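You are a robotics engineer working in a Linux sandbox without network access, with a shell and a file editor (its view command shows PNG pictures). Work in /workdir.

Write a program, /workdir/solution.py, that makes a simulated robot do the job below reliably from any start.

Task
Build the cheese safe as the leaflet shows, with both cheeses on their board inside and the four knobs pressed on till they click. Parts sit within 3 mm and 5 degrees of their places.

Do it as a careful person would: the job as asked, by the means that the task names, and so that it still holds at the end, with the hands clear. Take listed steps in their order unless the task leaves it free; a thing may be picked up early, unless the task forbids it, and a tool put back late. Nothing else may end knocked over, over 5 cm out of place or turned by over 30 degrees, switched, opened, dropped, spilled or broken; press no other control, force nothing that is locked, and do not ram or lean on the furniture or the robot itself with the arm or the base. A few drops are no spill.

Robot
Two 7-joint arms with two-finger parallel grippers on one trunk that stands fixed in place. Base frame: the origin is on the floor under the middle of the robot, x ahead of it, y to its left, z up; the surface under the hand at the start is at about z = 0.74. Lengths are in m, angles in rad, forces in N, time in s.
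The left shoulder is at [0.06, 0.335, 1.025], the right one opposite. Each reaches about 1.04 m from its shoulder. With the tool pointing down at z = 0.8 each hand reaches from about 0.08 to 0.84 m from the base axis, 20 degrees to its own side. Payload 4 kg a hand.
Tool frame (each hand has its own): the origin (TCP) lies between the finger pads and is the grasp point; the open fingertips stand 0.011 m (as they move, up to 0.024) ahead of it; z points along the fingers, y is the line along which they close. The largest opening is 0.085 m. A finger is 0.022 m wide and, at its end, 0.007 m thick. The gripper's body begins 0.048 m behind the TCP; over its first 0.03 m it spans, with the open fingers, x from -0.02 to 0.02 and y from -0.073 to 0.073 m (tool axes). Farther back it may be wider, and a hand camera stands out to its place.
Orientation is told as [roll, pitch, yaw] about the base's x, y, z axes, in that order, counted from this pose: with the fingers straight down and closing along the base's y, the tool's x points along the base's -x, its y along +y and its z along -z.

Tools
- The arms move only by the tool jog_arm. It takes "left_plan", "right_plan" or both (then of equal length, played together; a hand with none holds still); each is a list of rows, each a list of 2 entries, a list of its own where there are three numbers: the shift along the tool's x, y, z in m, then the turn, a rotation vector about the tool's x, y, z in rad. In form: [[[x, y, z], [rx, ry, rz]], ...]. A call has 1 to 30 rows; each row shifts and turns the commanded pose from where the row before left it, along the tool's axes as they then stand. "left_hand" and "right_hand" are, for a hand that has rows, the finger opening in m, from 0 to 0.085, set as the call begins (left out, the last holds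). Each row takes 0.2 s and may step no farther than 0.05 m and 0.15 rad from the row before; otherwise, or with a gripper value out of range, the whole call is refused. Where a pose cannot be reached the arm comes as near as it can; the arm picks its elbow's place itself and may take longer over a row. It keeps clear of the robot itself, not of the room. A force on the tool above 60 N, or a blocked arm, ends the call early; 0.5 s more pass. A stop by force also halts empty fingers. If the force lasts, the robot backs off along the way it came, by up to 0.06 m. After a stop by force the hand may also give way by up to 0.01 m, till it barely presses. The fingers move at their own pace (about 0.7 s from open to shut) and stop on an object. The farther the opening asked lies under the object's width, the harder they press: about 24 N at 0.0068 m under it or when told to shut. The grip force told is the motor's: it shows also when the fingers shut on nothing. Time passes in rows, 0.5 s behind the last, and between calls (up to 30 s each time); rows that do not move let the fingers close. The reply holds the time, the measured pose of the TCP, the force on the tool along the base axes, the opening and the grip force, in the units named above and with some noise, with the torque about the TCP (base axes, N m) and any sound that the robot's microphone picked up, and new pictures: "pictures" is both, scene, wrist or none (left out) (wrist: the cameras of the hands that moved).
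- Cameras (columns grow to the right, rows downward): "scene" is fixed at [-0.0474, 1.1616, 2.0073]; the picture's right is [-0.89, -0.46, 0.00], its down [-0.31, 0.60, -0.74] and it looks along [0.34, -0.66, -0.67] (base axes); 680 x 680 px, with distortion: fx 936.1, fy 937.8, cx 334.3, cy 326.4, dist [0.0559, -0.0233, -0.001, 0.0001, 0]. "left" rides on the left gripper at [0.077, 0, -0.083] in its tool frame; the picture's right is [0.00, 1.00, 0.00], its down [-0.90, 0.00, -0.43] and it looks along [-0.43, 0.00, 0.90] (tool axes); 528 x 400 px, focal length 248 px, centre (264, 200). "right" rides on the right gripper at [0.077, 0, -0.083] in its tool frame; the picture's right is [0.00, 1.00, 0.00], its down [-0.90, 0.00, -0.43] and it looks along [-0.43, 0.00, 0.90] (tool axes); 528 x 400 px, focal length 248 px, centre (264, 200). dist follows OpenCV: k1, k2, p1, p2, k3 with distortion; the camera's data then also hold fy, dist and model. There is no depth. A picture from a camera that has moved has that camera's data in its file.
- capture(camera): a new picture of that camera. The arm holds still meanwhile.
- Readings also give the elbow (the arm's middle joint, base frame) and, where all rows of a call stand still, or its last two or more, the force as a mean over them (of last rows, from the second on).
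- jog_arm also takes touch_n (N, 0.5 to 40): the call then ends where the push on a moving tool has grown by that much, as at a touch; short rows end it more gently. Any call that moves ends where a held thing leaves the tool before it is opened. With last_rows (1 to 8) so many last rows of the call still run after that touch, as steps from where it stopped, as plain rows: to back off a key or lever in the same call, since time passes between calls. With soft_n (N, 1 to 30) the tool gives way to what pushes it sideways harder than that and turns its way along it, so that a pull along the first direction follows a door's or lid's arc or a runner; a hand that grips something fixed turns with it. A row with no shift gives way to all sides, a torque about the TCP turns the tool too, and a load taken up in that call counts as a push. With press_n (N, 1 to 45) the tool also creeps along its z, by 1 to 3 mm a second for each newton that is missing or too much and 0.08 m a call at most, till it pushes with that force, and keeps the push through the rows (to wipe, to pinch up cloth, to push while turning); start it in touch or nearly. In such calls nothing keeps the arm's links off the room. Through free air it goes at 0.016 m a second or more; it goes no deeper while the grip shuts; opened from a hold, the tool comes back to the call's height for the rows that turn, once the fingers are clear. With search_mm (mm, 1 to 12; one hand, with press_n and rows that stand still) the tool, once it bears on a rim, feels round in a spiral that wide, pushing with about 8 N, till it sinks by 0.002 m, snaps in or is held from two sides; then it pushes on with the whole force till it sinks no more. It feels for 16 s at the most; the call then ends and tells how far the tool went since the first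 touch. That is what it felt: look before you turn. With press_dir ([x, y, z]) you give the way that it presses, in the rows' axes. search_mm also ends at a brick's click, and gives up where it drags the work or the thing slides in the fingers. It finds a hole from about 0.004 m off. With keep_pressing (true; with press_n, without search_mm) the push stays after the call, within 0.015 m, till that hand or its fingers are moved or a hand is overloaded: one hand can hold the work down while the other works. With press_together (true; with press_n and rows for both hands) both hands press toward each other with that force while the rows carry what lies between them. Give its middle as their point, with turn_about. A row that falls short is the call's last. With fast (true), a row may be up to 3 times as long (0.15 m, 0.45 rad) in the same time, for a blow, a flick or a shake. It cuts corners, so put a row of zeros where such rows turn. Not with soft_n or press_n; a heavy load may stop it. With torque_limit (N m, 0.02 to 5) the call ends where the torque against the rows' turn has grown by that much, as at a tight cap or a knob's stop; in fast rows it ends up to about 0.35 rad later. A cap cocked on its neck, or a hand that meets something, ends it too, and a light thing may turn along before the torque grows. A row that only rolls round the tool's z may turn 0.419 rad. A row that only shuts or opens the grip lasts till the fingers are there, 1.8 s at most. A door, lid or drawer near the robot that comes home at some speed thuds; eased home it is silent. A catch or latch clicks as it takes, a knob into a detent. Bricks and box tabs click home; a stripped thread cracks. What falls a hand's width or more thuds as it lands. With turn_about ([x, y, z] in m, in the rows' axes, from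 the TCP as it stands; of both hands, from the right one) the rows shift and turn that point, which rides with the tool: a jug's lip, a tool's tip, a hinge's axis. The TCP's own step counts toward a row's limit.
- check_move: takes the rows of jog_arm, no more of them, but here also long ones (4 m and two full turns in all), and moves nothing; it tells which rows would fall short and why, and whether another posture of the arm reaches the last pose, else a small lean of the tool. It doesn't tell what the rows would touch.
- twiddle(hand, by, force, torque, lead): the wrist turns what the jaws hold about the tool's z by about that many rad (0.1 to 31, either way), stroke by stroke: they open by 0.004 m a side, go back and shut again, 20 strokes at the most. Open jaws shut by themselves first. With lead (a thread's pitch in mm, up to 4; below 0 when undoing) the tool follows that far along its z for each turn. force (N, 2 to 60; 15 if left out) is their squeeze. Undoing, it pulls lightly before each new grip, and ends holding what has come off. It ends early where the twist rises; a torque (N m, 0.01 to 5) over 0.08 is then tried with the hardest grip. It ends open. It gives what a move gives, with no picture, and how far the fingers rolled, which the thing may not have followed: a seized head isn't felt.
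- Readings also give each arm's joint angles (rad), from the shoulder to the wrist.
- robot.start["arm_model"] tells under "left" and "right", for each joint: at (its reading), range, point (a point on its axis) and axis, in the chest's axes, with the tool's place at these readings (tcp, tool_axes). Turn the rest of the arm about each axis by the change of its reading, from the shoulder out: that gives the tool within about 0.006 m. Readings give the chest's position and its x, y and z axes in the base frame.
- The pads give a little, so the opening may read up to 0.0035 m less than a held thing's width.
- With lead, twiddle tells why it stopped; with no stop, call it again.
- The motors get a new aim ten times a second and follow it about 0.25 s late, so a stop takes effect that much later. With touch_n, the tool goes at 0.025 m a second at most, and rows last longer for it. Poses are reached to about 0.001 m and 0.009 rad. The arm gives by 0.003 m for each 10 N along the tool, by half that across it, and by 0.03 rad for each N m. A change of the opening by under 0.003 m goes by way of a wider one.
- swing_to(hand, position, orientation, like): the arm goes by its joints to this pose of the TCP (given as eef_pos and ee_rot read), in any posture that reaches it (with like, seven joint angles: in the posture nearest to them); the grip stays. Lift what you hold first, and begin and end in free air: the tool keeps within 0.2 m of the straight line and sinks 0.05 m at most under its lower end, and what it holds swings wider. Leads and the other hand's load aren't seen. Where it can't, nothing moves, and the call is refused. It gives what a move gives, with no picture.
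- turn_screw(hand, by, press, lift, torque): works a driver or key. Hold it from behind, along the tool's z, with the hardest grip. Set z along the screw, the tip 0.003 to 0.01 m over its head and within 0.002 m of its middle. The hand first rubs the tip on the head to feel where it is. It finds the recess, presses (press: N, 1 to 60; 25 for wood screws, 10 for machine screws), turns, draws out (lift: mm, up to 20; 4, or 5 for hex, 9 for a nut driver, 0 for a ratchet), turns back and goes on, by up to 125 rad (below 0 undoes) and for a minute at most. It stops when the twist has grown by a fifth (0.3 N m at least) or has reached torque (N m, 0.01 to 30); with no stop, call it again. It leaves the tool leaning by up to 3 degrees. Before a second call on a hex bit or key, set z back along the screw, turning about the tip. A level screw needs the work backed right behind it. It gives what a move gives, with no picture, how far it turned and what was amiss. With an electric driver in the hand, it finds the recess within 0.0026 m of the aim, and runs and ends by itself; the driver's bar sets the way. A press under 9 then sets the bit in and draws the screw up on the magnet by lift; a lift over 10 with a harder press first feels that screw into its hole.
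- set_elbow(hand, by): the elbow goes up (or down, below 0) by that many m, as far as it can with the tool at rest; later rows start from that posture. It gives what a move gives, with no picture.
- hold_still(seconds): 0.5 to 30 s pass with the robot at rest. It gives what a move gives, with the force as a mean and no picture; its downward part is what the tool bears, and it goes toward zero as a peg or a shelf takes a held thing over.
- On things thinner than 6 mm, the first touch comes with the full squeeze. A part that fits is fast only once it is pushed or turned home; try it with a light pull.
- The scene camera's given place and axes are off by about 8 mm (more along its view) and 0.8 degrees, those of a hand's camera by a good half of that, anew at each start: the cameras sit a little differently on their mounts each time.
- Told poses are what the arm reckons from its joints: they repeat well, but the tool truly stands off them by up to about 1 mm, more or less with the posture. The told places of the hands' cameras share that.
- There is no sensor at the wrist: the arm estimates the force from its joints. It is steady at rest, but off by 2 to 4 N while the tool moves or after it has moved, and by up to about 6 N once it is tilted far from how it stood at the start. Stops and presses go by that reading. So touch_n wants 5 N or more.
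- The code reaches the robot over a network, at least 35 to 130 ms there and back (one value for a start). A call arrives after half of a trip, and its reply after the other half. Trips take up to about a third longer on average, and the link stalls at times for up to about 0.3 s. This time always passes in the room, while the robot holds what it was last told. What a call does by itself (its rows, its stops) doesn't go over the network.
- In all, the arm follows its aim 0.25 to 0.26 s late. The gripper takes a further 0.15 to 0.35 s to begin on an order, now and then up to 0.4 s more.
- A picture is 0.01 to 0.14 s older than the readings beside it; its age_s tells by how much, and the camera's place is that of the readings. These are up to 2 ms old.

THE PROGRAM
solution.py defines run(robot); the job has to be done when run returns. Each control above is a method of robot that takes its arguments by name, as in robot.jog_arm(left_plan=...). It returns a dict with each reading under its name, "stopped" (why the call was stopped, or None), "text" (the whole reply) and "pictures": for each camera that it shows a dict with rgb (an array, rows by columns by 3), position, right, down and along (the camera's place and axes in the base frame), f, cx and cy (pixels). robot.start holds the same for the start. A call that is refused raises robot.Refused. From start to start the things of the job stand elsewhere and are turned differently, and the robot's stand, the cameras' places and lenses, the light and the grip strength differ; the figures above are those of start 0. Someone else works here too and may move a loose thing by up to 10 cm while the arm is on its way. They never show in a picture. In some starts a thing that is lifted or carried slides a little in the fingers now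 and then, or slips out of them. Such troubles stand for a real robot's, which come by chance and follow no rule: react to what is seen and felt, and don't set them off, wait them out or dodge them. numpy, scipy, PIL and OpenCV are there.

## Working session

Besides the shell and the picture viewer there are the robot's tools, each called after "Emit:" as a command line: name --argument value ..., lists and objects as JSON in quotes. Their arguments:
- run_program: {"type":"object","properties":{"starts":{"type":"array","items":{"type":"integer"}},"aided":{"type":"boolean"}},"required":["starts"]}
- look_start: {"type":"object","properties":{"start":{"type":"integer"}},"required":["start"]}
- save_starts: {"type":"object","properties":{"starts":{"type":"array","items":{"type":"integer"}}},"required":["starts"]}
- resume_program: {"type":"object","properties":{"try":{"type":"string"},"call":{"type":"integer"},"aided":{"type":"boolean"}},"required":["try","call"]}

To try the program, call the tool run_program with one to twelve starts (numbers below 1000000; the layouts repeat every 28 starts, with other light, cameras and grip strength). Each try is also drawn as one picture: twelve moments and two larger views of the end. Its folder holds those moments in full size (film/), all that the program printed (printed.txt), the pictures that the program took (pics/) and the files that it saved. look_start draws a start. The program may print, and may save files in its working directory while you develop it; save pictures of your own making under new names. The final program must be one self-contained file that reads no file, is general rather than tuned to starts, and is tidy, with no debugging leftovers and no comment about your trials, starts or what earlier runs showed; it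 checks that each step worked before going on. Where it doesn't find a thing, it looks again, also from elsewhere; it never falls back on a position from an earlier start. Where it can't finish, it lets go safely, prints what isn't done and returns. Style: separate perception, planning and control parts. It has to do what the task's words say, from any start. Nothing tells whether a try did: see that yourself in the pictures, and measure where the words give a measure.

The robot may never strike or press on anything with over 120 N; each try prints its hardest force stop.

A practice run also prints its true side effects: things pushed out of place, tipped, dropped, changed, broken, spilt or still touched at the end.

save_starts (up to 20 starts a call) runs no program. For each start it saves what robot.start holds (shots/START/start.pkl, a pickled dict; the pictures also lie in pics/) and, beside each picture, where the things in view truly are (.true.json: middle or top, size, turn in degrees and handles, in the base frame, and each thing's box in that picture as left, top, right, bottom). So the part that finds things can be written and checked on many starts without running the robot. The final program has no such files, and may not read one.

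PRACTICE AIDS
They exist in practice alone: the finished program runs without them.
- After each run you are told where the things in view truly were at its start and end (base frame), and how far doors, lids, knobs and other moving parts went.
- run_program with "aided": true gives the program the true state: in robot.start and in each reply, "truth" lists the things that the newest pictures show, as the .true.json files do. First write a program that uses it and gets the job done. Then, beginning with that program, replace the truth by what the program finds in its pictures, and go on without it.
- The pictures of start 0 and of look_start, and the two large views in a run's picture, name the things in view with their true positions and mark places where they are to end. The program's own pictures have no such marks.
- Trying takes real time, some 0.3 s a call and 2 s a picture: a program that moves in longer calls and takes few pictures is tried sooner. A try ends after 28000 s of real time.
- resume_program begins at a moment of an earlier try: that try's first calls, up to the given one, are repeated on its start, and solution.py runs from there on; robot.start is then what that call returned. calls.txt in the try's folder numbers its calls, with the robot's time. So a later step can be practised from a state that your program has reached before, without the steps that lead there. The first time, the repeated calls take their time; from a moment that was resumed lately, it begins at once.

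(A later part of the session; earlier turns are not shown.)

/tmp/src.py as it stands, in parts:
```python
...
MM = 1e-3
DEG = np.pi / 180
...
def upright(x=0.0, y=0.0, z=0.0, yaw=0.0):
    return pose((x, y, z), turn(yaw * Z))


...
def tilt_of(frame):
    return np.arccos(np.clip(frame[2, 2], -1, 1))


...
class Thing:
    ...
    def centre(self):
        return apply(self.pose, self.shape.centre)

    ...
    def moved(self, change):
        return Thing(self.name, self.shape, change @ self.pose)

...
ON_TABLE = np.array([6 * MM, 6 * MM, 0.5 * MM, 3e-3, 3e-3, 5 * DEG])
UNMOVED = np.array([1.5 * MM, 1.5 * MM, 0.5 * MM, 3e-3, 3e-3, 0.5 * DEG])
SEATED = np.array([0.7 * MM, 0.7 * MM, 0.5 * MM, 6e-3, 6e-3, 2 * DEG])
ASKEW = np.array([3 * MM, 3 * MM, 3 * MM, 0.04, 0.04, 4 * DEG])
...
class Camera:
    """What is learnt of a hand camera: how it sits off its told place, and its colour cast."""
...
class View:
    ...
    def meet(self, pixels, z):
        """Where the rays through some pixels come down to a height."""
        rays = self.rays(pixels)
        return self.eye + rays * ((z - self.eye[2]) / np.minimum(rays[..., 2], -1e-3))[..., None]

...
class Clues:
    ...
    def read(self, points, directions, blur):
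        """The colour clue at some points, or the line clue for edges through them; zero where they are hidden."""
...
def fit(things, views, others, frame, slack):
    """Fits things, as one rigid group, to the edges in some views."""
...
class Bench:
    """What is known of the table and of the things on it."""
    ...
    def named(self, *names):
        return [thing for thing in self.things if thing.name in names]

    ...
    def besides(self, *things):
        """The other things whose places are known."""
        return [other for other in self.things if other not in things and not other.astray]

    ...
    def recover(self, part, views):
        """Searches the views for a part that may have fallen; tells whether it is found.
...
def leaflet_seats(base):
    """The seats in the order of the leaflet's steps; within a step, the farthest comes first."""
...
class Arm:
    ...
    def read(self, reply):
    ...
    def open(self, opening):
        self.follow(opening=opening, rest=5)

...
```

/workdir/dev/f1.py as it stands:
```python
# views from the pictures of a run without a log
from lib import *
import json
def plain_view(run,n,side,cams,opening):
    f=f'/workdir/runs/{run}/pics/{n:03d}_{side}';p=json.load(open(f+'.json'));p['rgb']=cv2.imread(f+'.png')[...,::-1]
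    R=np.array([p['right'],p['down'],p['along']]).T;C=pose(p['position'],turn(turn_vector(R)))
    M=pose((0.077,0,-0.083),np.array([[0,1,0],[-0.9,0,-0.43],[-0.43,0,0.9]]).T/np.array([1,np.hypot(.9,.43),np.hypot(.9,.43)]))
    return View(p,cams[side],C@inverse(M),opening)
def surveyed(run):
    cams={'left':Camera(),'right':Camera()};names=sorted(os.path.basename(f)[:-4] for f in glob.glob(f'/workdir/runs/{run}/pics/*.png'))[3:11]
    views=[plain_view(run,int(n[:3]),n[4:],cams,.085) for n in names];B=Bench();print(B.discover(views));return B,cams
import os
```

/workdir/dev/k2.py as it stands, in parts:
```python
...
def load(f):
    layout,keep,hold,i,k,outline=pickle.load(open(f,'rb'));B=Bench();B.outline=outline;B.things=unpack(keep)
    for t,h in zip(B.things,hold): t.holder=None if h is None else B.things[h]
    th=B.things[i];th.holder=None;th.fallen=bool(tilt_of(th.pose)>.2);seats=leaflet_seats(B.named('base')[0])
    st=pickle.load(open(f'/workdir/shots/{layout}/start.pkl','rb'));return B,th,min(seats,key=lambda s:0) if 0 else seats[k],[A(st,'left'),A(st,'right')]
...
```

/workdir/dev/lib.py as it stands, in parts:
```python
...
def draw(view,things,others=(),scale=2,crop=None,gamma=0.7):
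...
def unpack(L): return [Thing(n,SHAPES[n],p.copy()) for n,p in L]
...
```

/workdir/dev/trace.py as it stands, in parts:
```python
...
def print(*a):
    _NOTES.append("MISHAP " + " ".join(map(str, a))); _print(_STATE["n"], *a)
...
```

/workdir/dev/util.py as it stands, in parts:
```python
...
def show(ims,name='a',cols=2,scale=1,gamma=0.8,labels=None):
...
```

View /workdir/dev/a.png

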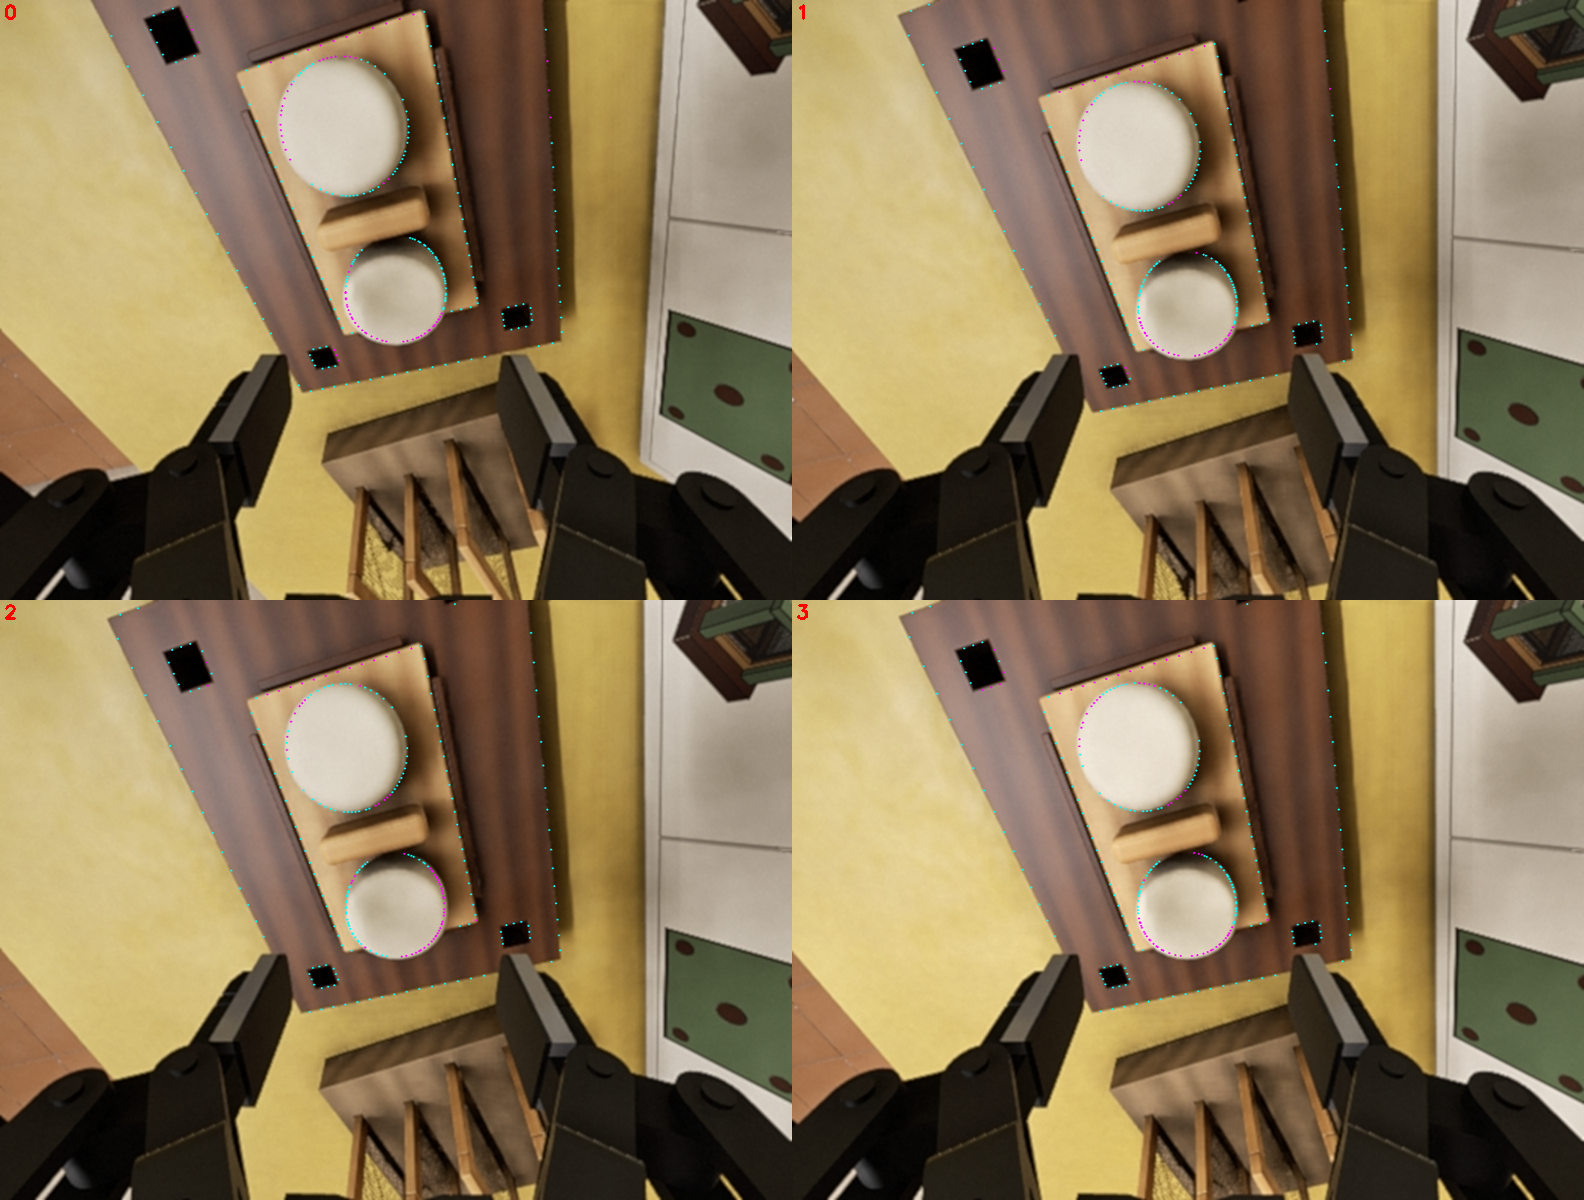

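```bash
cd /workdir/dev; cat > f2.py <<'E'
from f1 import *
run='035_start204'
things,h,outline,cc=pickle.load(open('/tmp/204.pkl','rb'));B=Bench();B.things=unpack(things);B.height=h;B.outline=outline
cams={k:Camera() for k in cc}
for k in cc: cams[k].mount,cams[k].balance=cc[k]
base=B.named('base')[0]
seats=leaflet_seats(base)
board=B.named('board')[0];board.pose=seats[0].goal;board.holder=base;seats[0].part=board
for s,c in zip(seats[1:3],B.named('cheese')): c.pose=s.goal;c.holder=base;s.part=c
ims=[]
for ns in ((131,133,136,140),(131,),(133,),(136,),(140,),(143,)):
    vs=[plain_view(run,n,'right',cams,.085 if n<143 else .0665) for n in ns]
    f=fit([base],vs,B.besides(base),base.pose,ASKEW);t=base.moved(f.change);print(ns,'base %.2f'%f.support,((t.centre-base.centre)/MM).round(1))
    f=fit([board],vs,B.besides(board),board.pose,ASKEW);t=board.moved(f.change);print(ns,'board %.2f'%f.support,((t.centre-board.centre)/MM).round(1))
    for s in seats[1:3]:
        c=s.part;c.pose=s.goal
        for sl in (SEATED,ASKEW):
            f=fit([c],vs,B.besides(c),c.pose,sl);t=c.moved(f.change)
            print('   %.2f'%f.support,f.samples,((t.centre-c.centre)/MM).round(1),round(tilt_of(t.pose)/DEG,1),end=' | ')
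        print()
    if len(ns)==1 and ns[0]<143: ims+=[draw(vs[0],[c],B.besides(c),scale=6,gamma=1,crop=33) for c in B.named('cheese')]
show(ims,cols=4,scale=1,gamma=1)
E
python f2.py; grep -n -i -B1 -A12 '"small goat' /workdir/shots/8/pics/000_scene.true.json | head -60
```

```text
(131, 133, 136, 140) base 0.77 [-0.7  0.  -0.5]
(131, 133, 136, 140) board 0.73 [-0.6  0.3 -1.9]
   0.74 318 [-0.8  0.1 -0.1] 0.1 |    0.74 320 [-0.7  0.1 -0.2] 2.1 | 
   0.67 358 [0.  0.6 2. ] 0.1 |    0.72 354 [0.  0.7 3.3] 1.7 | 
(131,) base 0.82 [-0.4 -0.1 -0. ]
(131,) board 0.76 [0.1 0.1 0.6]
   0.70 89 [-0.1  0.1  0.2] 0.1 |    0.75 85 [0.2 0.1 0.9] 1.3 | 
   0.61 90 [-0.7 -0.4  0.6] 0.1 |    0.67 90 [0.4 0.9 3.9] 1.5 | 
(133,) base 0.72 [-0.6 -0.5  0.1]
(133,) board 0.87 [-0.4 -0.6 -0.1]
   0.80 70 [-0.7 -0.4  0.2] 0.1 |    0.83 74 [-0.1 -1.6  1.8] 0.7 | 
   0.64 90 [-0.7  1.3  0.8] 0.2 |    0.72 97 [0.4 0.2 4.2] 1.4 | 
(136,) base 0.91 [-0.5  0.4 -0.1]
(136,) board 0.89 [-1.   0.7  1.9]
   0.80 84 [-0.2 -0.1 -0.4] 0.1 |    0.88 87 [ 0.5 -0.2 -2.1] 1.9 | 
   0.76 84 [ 1.3 -0.5  0.7] 0.1 |    0.81 82 [0.6 0.4 2.9] 0.9 | 
(140,) base 0.79 [-1.  -0.1 -0.9]
(140,) board 0.85 [-1.5 -0.8  1.2]
   0.82 72 [-1.2  0.1 -0.1] 0.1 |    0.80 76 [-1.5 -0.4  0.4] 1.2 | 
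   0.67 88 [0.2 1.2 0.8] 0.2 |    0.81 89 [-0.9 -0.   4.3] 1.8 | 
(143,) base 0.86 [-0.4  0.4  0.2]
(143,) board 0.91 [-0.1  2.   1.6]
   0.77 52 [-0.5  0.3 -0. ] 0.1 |    0.80 59 [-0.4  0.3 -0.3] 1.4 | 
   0.60 80 [0.3 0.1 1.2] 0.1 |    0.85 86 [0.4 1.4 3.8] 1.4 | 
1:{"time_s": 0.0, "things": [{"name": "cheese safe base", "centre": [0.673, -0.156, 0.757], "size": [0.206, 0.158, 0.034], "yaw": -91.0, "tilt": 0, "foot_top_z": [0.74, 0.774], "box": [250, 342, 404, 415]}, {"name": "corner post", "centre": [0.525, 0.181, 0.811], "size": [0.022, 0.022, 0.127], "yaw": -105.0, "tilt": 0, "foot_top_z": [0.748, 0.875], "box": [297, 396, 324, 492]}, {"name": "corner post", "centre": [0.513, 0.133, 0.811], "size": [0.022, 0.022, 0.127], "yaw": -105.0, "tilt": 0, "foot_top_z": [0.748, 0.875], "box": [327, 384, 353, 477]}, {"name": "corner post", "centre": [0.5, 0.085, 0.811], "size": [0.022, 0.022, 0.127], "yaw": -105.0, "tilt": 0, "foot_top_z": [0.748, 0.875], "box": [354, 372, 379, 463]}, {"name": "corner post", "centre": [0.487, 0.036, 0.811], "size": [0.022, 0.022, 0.127], "yaw": -105.0, "tilt": 0, "foot_top_z": [0.748, 0.875], "box": [379, 362, 405, 450]}, {"name": "short gauze panel", "centre": [0.604, -0.41, 0.792], "size": [0.1, 0.006, 0.088], "yaw": -82.0, "tilt": 0, "foot_top_z": [0.748, 0.836], "box": [424, 284, 441, 339]}, {"name": "short gauze panel", "centre": [0.644, -0.405, 0.792], "size": [0.1, 0.006, 0.088], "yaw": -82.0, "tilt": 0, "foot_top_z": [0.748, 0.836], "box": [400, 282, 419, 336]}, {"name": "long gauze panel", "centre": [0.683, -0.399, 0.792], "size": [0.148, 0.006, 0.088], "yaw": -82.0, "tilt": 0, "foot_top_z": [0.748, 0.836], "box": [374, 277, 400, 338]}, {"name": "long gauze panel", "centre": [0.723, -0.394, 0.792], "size": [0.148, 0.006, 0.088], "yaw":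 -82.0, "tilt": 0, "foot_top_z": [0.748, 0.836], "box": [351, 275, 379, 336]}, {"name": "cheese board", "centre": [0.495, -0.381, 0.758], "size": [0.124, 0.072, 0.036], "yaw": -49.0, "tilt": 0, "foot_top_z": [0.74, 0.776], "box": [453, 338, 523, 374]}, {"name": "small goat cheese", "centre": [0.503, -0.559, 0.755], "size": [0.045, 0.045, 0.03], "yaw": -130.0, "tilt": 0, "foot_top_z": [0.74, 0.77], "box": [501, 310, 526, 332]}, {"name": "small goat cheese", "centre": [0.76, -0.574, 0.755], "size": [0.045, 0.045, 0.03], "yaw": -43.0, "tilt": 0, "foot_top_z": [0.74, 0.77], "box": [379, 292, 395, 310]}, {"name": "cheese safe roof", "centre": [0.699, 0.084, 0.761], "size": [0.2, 0.15, 0.042], "yaw": 86.0, "tilt": 0, "foot_top_z": [0.74, 0.782], "box": [136, 401, 298, 489]}, {"name": "wooden knob", "centre": [0.618, 0.243, 0.753], "size": [0.023, 0.023, 0.026], "yaw": -179.0, "tilt": 0, "foot_top_z": [0.74, 0.766], "box": [204, 489, 225, 515]}, {"name": "wooden knob", "centre": [0.815, 0.19, 0.753], "size": [0.023, 0.023, 0.026], "yaw": -3.0, "tilt": 0, "foot_top_z": [0.74, 0.766], "box": [98, 439, 117, 462]}, {"name": "wooden knob", "centre": [0.744, 0.318, 0.753], "size": [0.023, 0.023, 0.026], "yaw": 67.0, "tilt": 0, "foot_top_z": [0.74, 0.766], "box": [73, 495, 94, 521]}]}
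```

View /workdir/dev/a.png

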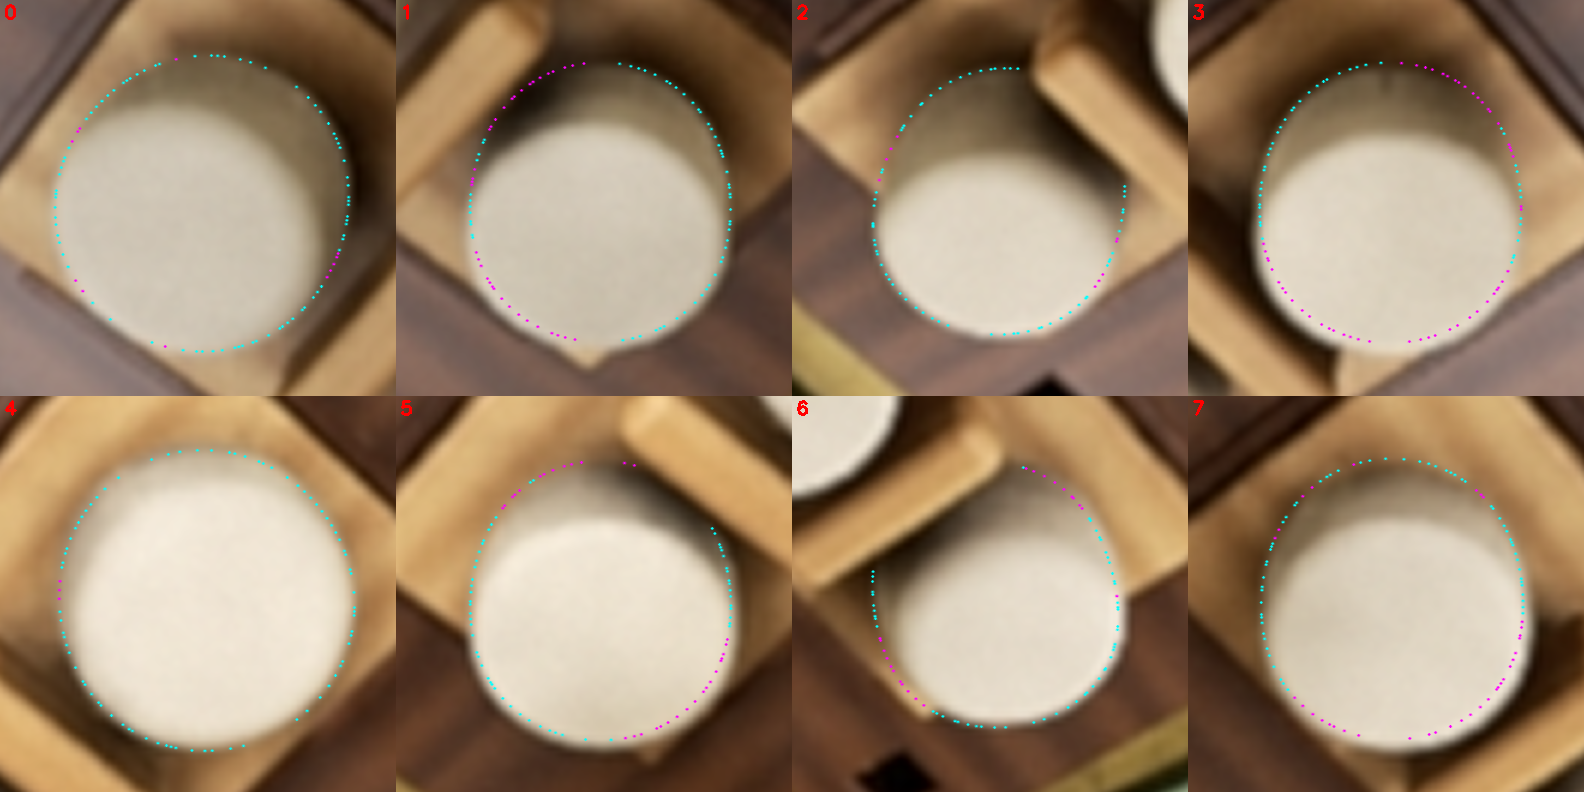

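```bash
cd /workdir/dev; cat > f3.py <<'E'
from f1 import *
run='035_start204'
things,h,outline,cc=pickle.load(open('/tmp/204.pkl','rb'));B=Bench();B.things=unpack(things);B.height=h;B.outline=outline
cams={k:Camera() for k in cc}
for k in cc: cams[k].mount,cams[k].balance=cc[k]
ch=B.named('cheese');print([c.centre.round(3) for c in ch])
ims=[];lab=[]
def one(n,c,op,tag):
    v=plain_view(run,n,'right',cams,op)
    for sl in (ON_TABLE,ON_TABLE,UNMOVED):
        f=fit([c],[v],[],c.pose,sl);c=c.moved(f.change)
    f2=fit([c],[v],[],c.pose,ASKEW);print(tag,n,'%.2f'%f.support,c.centre.round(4),'%.2f'%f2.support,((c.moved(f2.change).centre-c.centre)/MM).round(1))
    s=np.linalg.norm(c.centre-v.eye);crop=int(248*.033/s);ims.append(cv2.resize(draw(v,[c],[],scale=6,gamma=1,crop=crop),(396,396)));lab.append(f'{tag}{n}');return c
a,b=sorted(ch,key=lambda c:c.centre[0])
for n in (50,53): one(n,a,.0665,'A')
for n in (90,92): one(n,b,.0665,'B')
vs=[plain_view(run,n,'right',cams,.085) for n in (72,75,79,82)]
a.astray=True;print(B.recover(a,vs),a.centre,tilt_of(a.pose))
for n in (72,79): one(n,a,.085,'A')
for n in (110,112): one(n,a,.0665,'A')
show(ims,cols=4,scale=1,gamma=1,labels=lab)
E
python f3.py; grep -l "cheese fell" ../runs/*/printed.txt; cat q1.py
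```

```text
[array([ 0.76 , -0.573,  0.755]), array([ 0.502, -0.559,  0.755])]
A 50 0.72 [ 0.5033 -0.5601  0.7551] 0.74 [-0.1  0.  -0.1]
A 53 0.77 [ 0.5033 -0.5599  0.7549] 0.76 [-0.  0. -0.]
B 90 0.75 [ 0.7609 -0.5744  0.7552] 0.77 [-0.1 -0.  -0.1]
B 92 0.75 [ 0.7612 -0.5744  0.755 ] 0.75 [-0.1  0.  -0.1]
False [ 0.50221421 -0.55879511  0.75489658] 0.00010554659728667888
A 72 0.02 [ 0.4989 -0.5644  0.7549] 0.02 [ 0.4 -0.5  0.1]
A 79 0.02 [ 0.4851 -0.5573  0.755 ] 0.02 [-1.5  1.1  0.8]
A 110 0.02 [ 0.4996 -0.5667  0.7549] 0.01 [-1.2 -1.8  1.2]
A 112 0.00 [ 0.5022 -0.5588  0.7549] 0.00 [0. 0. 0.]
../runs/017_start71/printed.txt
../runs/025_start138/printed.txt
../runs/026_start140/printed.txt
../runs/026_start142/printed.txt
../runs/026_start147/printed.txt
../runs/026_start148/printed.txt
../runs/026_start149/printed.txt
../runs/029_start157/printed.txt
../runs/032_start172/printed.txt
../runs/035_start204/printed.txt
from util import *
import sys
L=load_log(sys.argv[1]);a,b=int(sys.argv[2]),int(sys.argv[3]);keys=sys.argv[4:]
for e in L:
    if a<=e[3]<=b and isinstance(e[2],dict) and e[2].get('truth') and e[2].get('pictures'):
        tr=e[2]['truth'];tr=tr['things'] if isinstance(tr,dict) else tr
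        print(e[3],' | '.join(f"{t['name'].split()[0][:5]} {np.round(np.array(t['centre'])*1e3).astype(int).tolist()} y{t['yaw']:.0f} t{t['tilt']}" for t in tr if any(k in t['name'] for k in keys)))
```

View /workdir/dev/a.png

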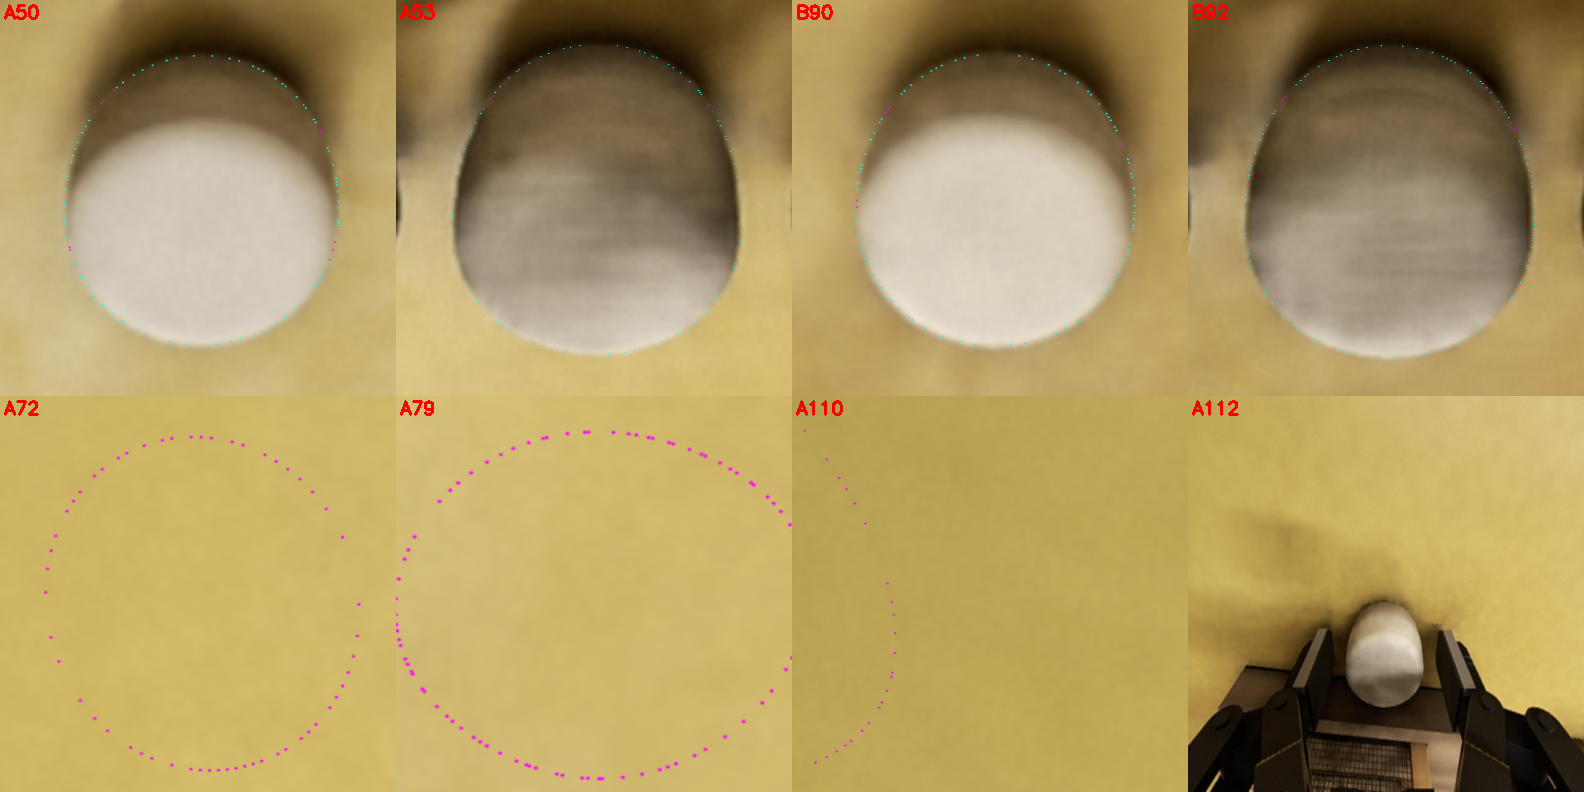

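```bash
cd /workdir/dev; cat > f4.py <<'E'
exec(open('f3.py').read().split("for n in (50,53)")[0])
v=plain_view(run,110,'right',cams,.0665);p=v.meet(np.array([[262.,205]]),.755)[0];print(p)
a.pose=upright(*p[:2],h)
a=one(110,a,.0665,'A')
for n in (72,75,79,82): one(n,a,.085,'A')
for n in (112,): one(n,a,.0665,'A')
a.pose=upright(.674,-.19,.7775);
global ON_TABLE
ON_TABLE=SEATED
for n in (143,145): one(n,a,.0665,'A')
show(ims,cols=4,scale=1,gamma=1,labels=lab)
E
python f4.py; for r in 017_start71 025_start138 026_start140 026_start142 026_start147 026_start148 026_start149 029_start157; do echo $r; python q1.py $r 0 999 goat | cut -d' ' -f2- | tr '|' '\n' | grep -v ' t0 *$' | grep small | uniq | tail -4; done
```

```text
[array([ 0.76 , -0.573,  0.755]), array([ 0.502, -0.559,  0.755])]
[ 0.55240655 -0.40262886  0.755     ]
A 110 0.75 [ 0.5501 -0.4028  0.7574] 0.78 [-0.4 -0.1  0.5]
A 72 0.79 [ 0.5497 -0.403   0.7577] 0.81 [-0.2 -0.3  0.6]
A 75 0.76 [ 0.5503 -0.4023  0.7571] 0.75 [-0.6 -0.4 -1.4]
A 79 0.68 [ 0.5508 -0.4031  0.7578] 0.66 [ 0.4 -0.4  1.1]
A 82 0.74 [ 0.5514 -0.4043  0.7561] 0.84 [ 1.  -1.2 -3.8]
A 112 0.67 [ 0.55   -0.4029  0.7569] 0.74 [0.4 0.1 0.2]
A 143 0.81 [ 0.6739 -0.1891  0.7953] 0.84 [0.1 0.4 0.7]
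A 145 0.70 [ 0.6738 -0.1888  0.7952] 0.71 [-0.  -0.   0.1]
017_start71
025_start138
small [663, -153, 860] y75 t1 
small [663, -153, 807] y75 t1 
small [663, -153, 795] y75 t1 
026_start140
 small [655, -455, 789] y87 t102
026_start142
026_start147
 small [549, -40, 760] y-73 t1
 small [549, -41, 842] y-75 t1
 small [549, -40, 772] y-75 t1
 small [548, -41, 759] y-75 t2
026_start148
026_start149
 small [612, -80, 861] y-81 t180
 small [612, -80, 807] y-81 t180
 small [612, -80, 796] y-81 t180
 small [614, -79, 793] y-80 t180
029_start157
small [597, -200, 858] y-170 t178 
small [600, -200, 805] y-170 t178 
small [600, -200, 793] y-171 t179 
small [600, -200, 793] y-171 t180 
```

View /workdir/dev/a.png

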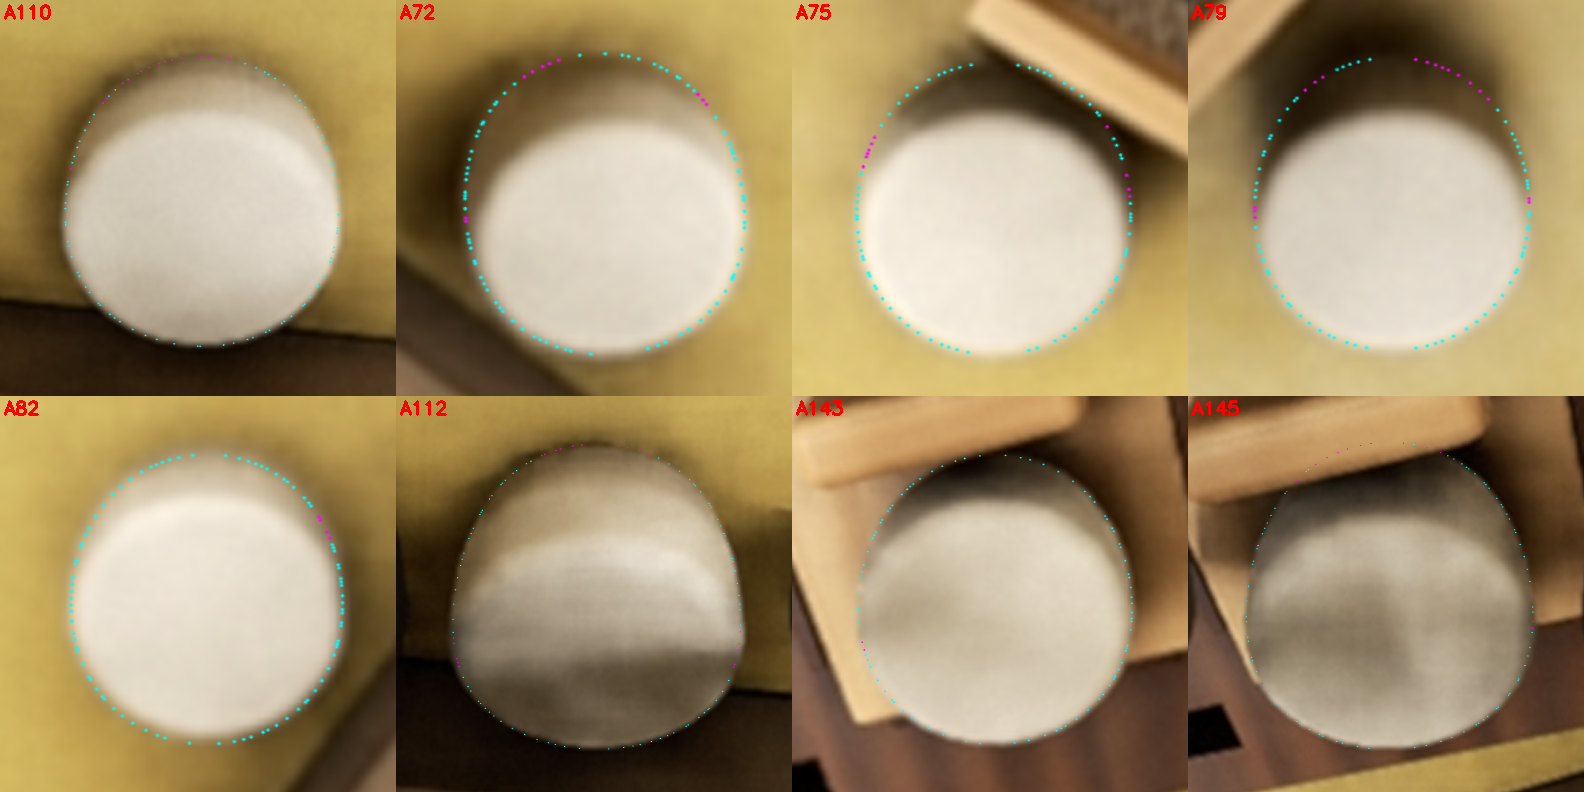

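```bash
cd /workdir/dev
cp -r src src_v9; cat trace.py | head -120; for r in 026_start149 029_start157 026_start140; do echo $r; python q1.py $r 0 999 goat | grep -E 't1[0-9][0-9]|t[5-9][0-9]' | head -24 | cut -c1-120; done
```

```text
# ---- dev only: logging and replay ----
import pickle as _pickle, os as _os, time as _time, traceback as _traceback
_NOTES = []; _FITS = []; _STATE = {'n': 0}
class _Trace:
    def __init__(s, robot, replay=None, upto=0):
        s._r = robot; s.Refused = robot.Refused; s.log = []; s.pre = []
        s.start = robot.start
        if replay:
            import sys; sys.path.insert(0, '/workdir/dev')
            from util import load_log
            old = load_log(replay); s.start = old[0][2]; s.pre = [e for e in old[1:] if e[3] <= upto]
        s.n = 0; s.log.append(('start', {}, s._slim(s.start), 0))
    def _slim(s, o):
        if not isinstance(o, dict): return o
        o = dict(o)
        if o.get('pictures'):
            o['pictures'] = {k: {**{a: b for a, b in p.items() if a != 'rgb'}, 'png': cv2.imencode('.png', p['rgb'])[1]} for k, p in o['pictures'].items()}
        return o
    def __getattr__(s, name):
        def call(**kw):
            s.n += 1; _STATE['n'] = s.n
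            if s.pre:
                e = s.pre.pop(0); assert e[0] == name, (e[0], name, s.n); o = e[2]
                if isinstance(o, str): s.log.append((name, kw, o, s.n)); raise s.Refused(o)
            else:
                try: o = getattr(s._r, name)(**kw)
                except s.Refused as error:
                    s.log.append((name, kw, str(error), s.n)); _NOTES.append(f'{s.n} REFUSED {error}'); raise
            s.log.append((name, kw, s._slim(o), s.n))
            side = kw.get('hand') or ('left' if 'left_plan' in kw else 'right')
            extra = {k: v for k, v in kw.items() if not k.endswith('_plan') and k not in ('hand', 'position', 'orientation', 'like', 'press_dir')}
            known = ('time', 'left_', 'right_', 'chest ', 'picture', 'left joints', 'right joints', 'stopped')
            text = [l for l in o['text'].split('\n') if l and not l.startswith(known)]
            _NOTES.append(f"{s.n} {name[:3]} {side[0]} t{o['time']:.0f} r{len(kw.get(side + '_plan', ()))} p{o[side + '_eef_pos']} F{o[side + '_force']} w{o[side + '_width']} g{o[side + '_finger_force']} q3 {o[side + '_joint angles'][2]:.2f} "
                          + ' '.join(f'{k[-5:]}={v:.4g}' if not isinstance(v, str) else v for k, v in extra.items()) + f" {(o['stopped'] or '').replace('the force on the tool changed by as much as was asked', 'TOUCH').split('; the commanded')[0]} {text or ''}")
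            if o.get('truth'): _STATE['truth'] = o['truth']
            if o.get('truth') and o.get('pictures') and o[side + '_finger_force'] > 1 and _STATE.get('held'):
                T = pose(o[side + '_eef_pos'], Rotation.from_euler('xyz', o[side + '_ee_rot']).as_matrix() @ np.diag([-1., 1, -1]))
                th = _STATE['held']; c = apply(T @ inverse(th.grip.tool), th.thing.shape.centre)
                tr = o['truth']; tr = tr['things'] if isinstance(tr, dict) else tr
                m = [t for t in tr if th.thing.name.split()[-1] in t['name'].split()[-1:]]
                if m:
                    t = min(m, key=lambda t: np.linalg.norm(t['centre'] - c))
                    _NOTES.append(f"     TRUE {(T[:3, :3].T @ (t['centre'] - c) * 1e3).round()} tilt {t['tilt']}")
            return o
        return call
_fit = fit
def fit(things, views, others, frame, slack):
    f = _fit(things, views, others, frame, slack)
    if _STATE['n'] >= 19 and not _STATE.get('quiet'):
        pack = lambda ts: [(t.name, t.pose.copy()) for t in ts]
        if not any(slack is s for s in (SLID, SUNK, PIVOTED)):
            _FITS.append(dict(n=views[-1].n, ns=[v.n for v in views], things=pack(things), others=pack(others), frame=frame.copy(), slack=slack, change=f.change, support=f.support, mount=views[-1].camera.mount, told=views[-1].told))
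            local = inverse(frame) @ f.change @ frame
            _NOTES.append(f"     fit {things[0].name}+{len(things) - 1} v{len(views)} {f.support:.2f}/{f.samples} d{(local[:3, 3] * 1e3).round(1)} r{(turn_vector(local[:3, :3]) * 1e3).round()}")
    return f
def _wrap(cls, name):
    def deco(g):
        old = getattr(cls, name); setattr(cls, name, lambda s, *a, **k: g(old, s, *a, **k))
    return deco
@_wrap(View, '__init__')
def _(old, s, *a): old(s, *a); s.n = _STATE['n']
_print = print
def print(*a):
    _NOTES.append("MISHAP " + " ".join(map(str, a))); _print(_STATE["n"], *a)
def _grip(p): return f"{p.arm.side} pitch {np.arcsin(np.clip(p.grip.pads[2, 0], -1, 1)) / DEG:.0f} cost {p.cost:.2f}h{p.grip.pads[2, 3] * 1e3:.0f}"
@_wrap(Handler, 'bring')
def _(old, s, plan):
    _NOTES.append(f"PLAN {plan.thing.name} {_grip(plan)}")
    if plan.giver or plan.seat not in s.seats: _NOTES.append(f"VIA {plan.seat.carrier and plan.seat.carrier.name} {plan.seat.goal[:3, 3].round(3)} tilt {tilt_of(plan.seat.goal):.1f}" + (f" giver {_grip(plan.giver)} pinch {plan.giver.grip.outward} at {plan.meeting[:3, 3].round(2)}" if plan.giver else ""))
    return old(s, plan)
@_wrap(Handler, 'poke')
def _(old, s, pick, shift): _NOTES.append(f"VIA poke {pick.thing.name} {pick.arm.side} {shift.round(3)}"); return old(s, pick, shift)
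@_wrap(Handler, 'slide')
def _(old, s, carrier, shift): _NOTES.append(f"VIA slide {carrier.name} {shift.round(3)}"); return old(s, carrier, shift)
@_wrap(Handler, 'gripped')
def _(old, s, pick): _STATE['held'] = pick; return old(s, pick)
@_wrap(Handler, 'see_load')
def _(old, s):
    old(s); e = s.load.hold @ s.load.grip.pads; e = inverse(pads_in_tool(s.load.grip.width)) @ e
    _NOTES.append(f"     HOLD d{(e[:3, 3] / MM).round(1)} r{(turn_vector(e[:3, :3]) * 1e3).round()}")
@_wrap(Handler, 'lower')
def _(old, s, plan):
    old(s, plan); seat = plan.seat; s.carry(); _NOTES.append(f"INSERT {seat.name} off {((s.load.thing.centre - apply(seat.goal, s.load.thing.shape.centre)) / MM).round(1)}")
@_wrap(Bench, 'review')
def _(old, s, views, *a):
    _FITS.append(dict(n=-1, ns=[v.n for v in views], bench=[(t.name, t.pose.copy(), t.holder and s.things.index(t.holder), t.fallen, t.astray, [(h and s.things.index(h), p) for h, p in t.haunts]) for t in s.things], outline=s.outline, height=s.height, mounts=[v.camera.mount for v in views], balance=[v.camera.balance for v in views]))
    _STATE['quiet'] = True; r = old(s, views, *a); _STATE['quiet'] = False; return r
@_wrap(Bench, 'recover')
def _(old, s, part, views):
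    r = old(s, part, views); _NOTES.append(f"FOUND {part.name} {r} {part.centre.round(3)} tilt {tilt_of(part.pose) / DEG:.0f} fallen {part.fallen} holder {part.holder and part.holder.name}"); return r
# fault injection: _FAULTS maps "name count" to "drop" or "slide"
_COUNT = Counter()
@_wrap(Handler, 'take')
def _(old, s, pick):
    _COUNT[pick.thing.name] += 1; _STATE['fault'] = _FAULTS.get(f"{pick.thing.name} {_COUNT[pick.thing.name]}"); return old(s, pick)
@_wrap(Arm, 'shut')
def _(old, s):
    if _STATE.get('fault') != 'slide': return old(s)
    _STATE['fault'] = None; aim = s.aim; rng = np.random.default_rng(int(s.tool[0, 3] * 1e4))
    up, a = rng.uniform(6, 17) * MM, rng.uniform(-0.15, 0.15); _NOTES.append(f"FAULT slide {up / MM:.0f} {a:.2f}")
    s.follow(turned(shifted(aim, up * Z), a * aim[:3, 1], aim[:3, 3])); old(s); s.tool = aim
@_wrap(Worker, 'move')
def _(old, s, *path, **k):
    if not (s.load and _STATE.get('fault') == 'drop' and len(path) > 4): return old(s, *path, **k)
    _STATE['fault'] = None; rng = np.random.default_rng(int(s.arm.tool[0, 3] * 1e4)); cut = int(rng.uniform(0.05, 0.9) * len(path)); _NOTES.append(f"FAULT drop at {cut}/{len(path)}")
    s.arm.follow(*path[:cut + 1], pace=k.get('pace'), rest=0); s.arm.follow(*path[cut + 1:cut + 5], opening=s.load.grip.width + 0.02, pace=k.get('pace'), rest=1); s.arm.squeeze = 0; s.carry()
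_run = run
def run(robot):
    resume = ()
    if _RESUME:
        import sys; sys.path.insert(0, '/workdir/dev')
        from util import load_log
        def off(r):
            o = [e[2] for e in load_log(r[0]) if e[3] == r[1]][0]
            return sum(np.abs(np.subtract(o[k], robot.start[k])).sum() for k in ('left_joint angles', 'right_joint angles'))
        resume = min(_RESUME, key=off)
    t = _Trace(robot, *resume)
026_start149
46 small [789, -523, 755] y-105 t0 | small [544, -565, 761] y125 t106
48 small [789, -523, 755] y-105 t0 | small [544, -565, 761] y125 t106
52 small [789, -523, 755] y-105 t0 | small [544, -565, 761] y125 t106
54 small [789, -523, 755] y-105 t0 | small [544, -565, 761] y125 t106
58 small [789, -523, 755] y-105 t0 | small [544, -565, 761] y125 t106
61 small [789, -523, 755] y-105 t0 | small [544, -565, 761] y125 t106
65 small [789, -523, 755] y-105 t0 | small [544, -565, 761] y125 t106
67 small [789, -523, 755] y-105 t0 | small [544, -565, 761] y125 t106
69 small [789, -523, 755] y-105 t0 | small [544, -565, 761] y125 t106
71 small [789, -523, 755] y-105 t0 | small [544, -565, 761] y125 t106
77 small [789, -523, 755] y-105 t0 | small [450, -17, 792] y-45 t175
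78 small [789, -523, 755] y-105 t0 | small [450, -18, 767] y-45 t175
79 small [789, -523, 755] y-105 t0 | small [450, -18, 756] y-45 t177
82 small [789, -523, 755] y-105 t0 | small [450, -18, 755] y-45 t180
86 small [789, -523, 755] y-105 t0 | small [450, -18, 755] y-45 t180
88 small [789, -523, 755] y-105 t0 | small [450, -18, 755] y-45 t180
94 small [789, -523, 755] y-105 t0 | small [612, -80, 861] y-81 t180
95 small [789, -523, 755] y-105 t0 | small [612, -80, 807] y-81 t180
96 small [789, -523, 755] y-105 t0 | small [612, -80, 796] y-81 t180
101 small [789, -523, 755] y-105 t0 | small [614, -79, 793] y-80 t180
105 small [789, -523, 755] y-105 t0 | small [614, -79, 793] y-80 t180
107 small [789, -523, 755] y-105 t0 | small [614, -79, 793] y-80 t180
111 small [789, -523, 755] y-105 t0 | small [614, -79, 793] y-80 t180
115 small [789, -523, 755] y-105 t0 | small [614, -79, 793] y-80 t180
029_start157
53 small [728, -514, 761] y40 t106 | small [831, -529, 755] y-38 t0
56 small [728, -514, 761] y40 t106 | small [831, -529, 755] y-38 t0
58 small [728, -514, 761] y40 t106 | small [831, -529, 755] y-38 t0
60 small [728, -514, 761] y40 t106 | small [831, -529, 755] y-38 t0
63 small [728, -514, 761] y40 t106 | small [831, -529, 755] y-38 t0
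67 small [728, -514, 761] y40 t106 | small [831, -529, 755] y-38 t0
69 small [728, -514, 761] y40 t106 | small [831, -529, 755] y-38 t0
76 small [650, 260, 855] y155 t180 | small [831, -529, 755] y-38 t0
77 small [649, 260, 767] y155 t180 | small [831, -529, 755] y-38 t0
78 small [650, 260, 755] y155 t180 | small [831, -529, 755] y-38 t0
81 small [650, 260, 755] y155 t180 | small [831, -529, 755] y-38 t0
85 small [650, 260, 755] y155 t180 | small [831, -529, 755] y-38 t0
87 small [650, 260, 755] y155 t180 | small [831, -529, 755] y-38 t0
92 small [650, 260, 755] y155 t180 | small [664, -193, 861] y-3 t0
93 small [650, 260, 755] y155 t180 | small [664, -194, 807] y-3 t0
94 small [650, 260, 755] y155 t180 | small [663, -195, 795] y-3 t0
98 small [650, 260, 755] y155 t180 | small [665, -194, 793] y-3 t0
102 small [650, 260, 755] y155 t180 | small [665, -194, 793] y-3 t0
104 small [650, 260, 755] y155 t180 | small [665, -194, 793] y-3 t0
110 small [595, -200, 857] y159 t179 | small [665, -194, 793] y-3 t0
111 small [595, -201, 804] y159 t180 | small [665, -194, 793] y-3 t0
112 small [595, -200, 793] y159 t180 | small [665, -194, 793] y-3 t0
116 small [597, -200, 793] y159 t180 | small [665, -194, 793] y-3 t0
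120 small [597, -200, 793] y159 t180 | small [665, -194, 793] y-3 t0
026_start140
46 small [845, -498, 755] y128 t0 | small [655, -455, 789] y87 t102
48 small [845, -498, 755] y128 t0 | small [655, -455, 789] y87 t102
52 small [845, -498, 755] y128 t0 | small [655, -455, 789] y87 t102
56 small [845, -498, 755] y128 t0 | small [655, -455, 789] y87 t102
58 small [845, -498, 755] y128 t0 | small [655, -455, 789] y87 t102
60 small [845, -498, 755] y128 t0 | small [655, -455, 789] y87 t102
62 small [845, -498, 755] y128 t0 | small [655, -455, 789] y87 t102
65 small [845, -498, 755] y128 t0 | small [655, -455, 789] y87 t102
67 small [845, -498, 755] y128 t0 | small [655, -455, 789] y87 t102
69 small [845, -498, 755] y128 t0 | small [655, -455, 789] y87 t102
71 small [845, -498, 755] y128 t0 | small [655, -455, 789] y87 t102
74 small [845, -498, 755] y128 t0 | small [655, -455, 789] y87 t102
76 small [845, -498, 755] y128 t0 | small [655, -455, 789] y87 t102
78 small [845, -498, 755] y128 t0 | small [655, -455, 789] y87 t102
80 small [845, -498, 755] y128 t0 | small [655, -455, 789] y87 t102
83 small [845, -498, 755] y128 t0 | small [655, -455, 789] y87 t102
85 small [845, -498, 755] y128 t0 | small [655, -455, 789] y87 t102
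87 small [845, -498, 755] y128 t0 | small [655, -455, 789] y87 t102
89 small [845, -498, 755] y128 t0 | small [655, -455, 789] y87 t102
```

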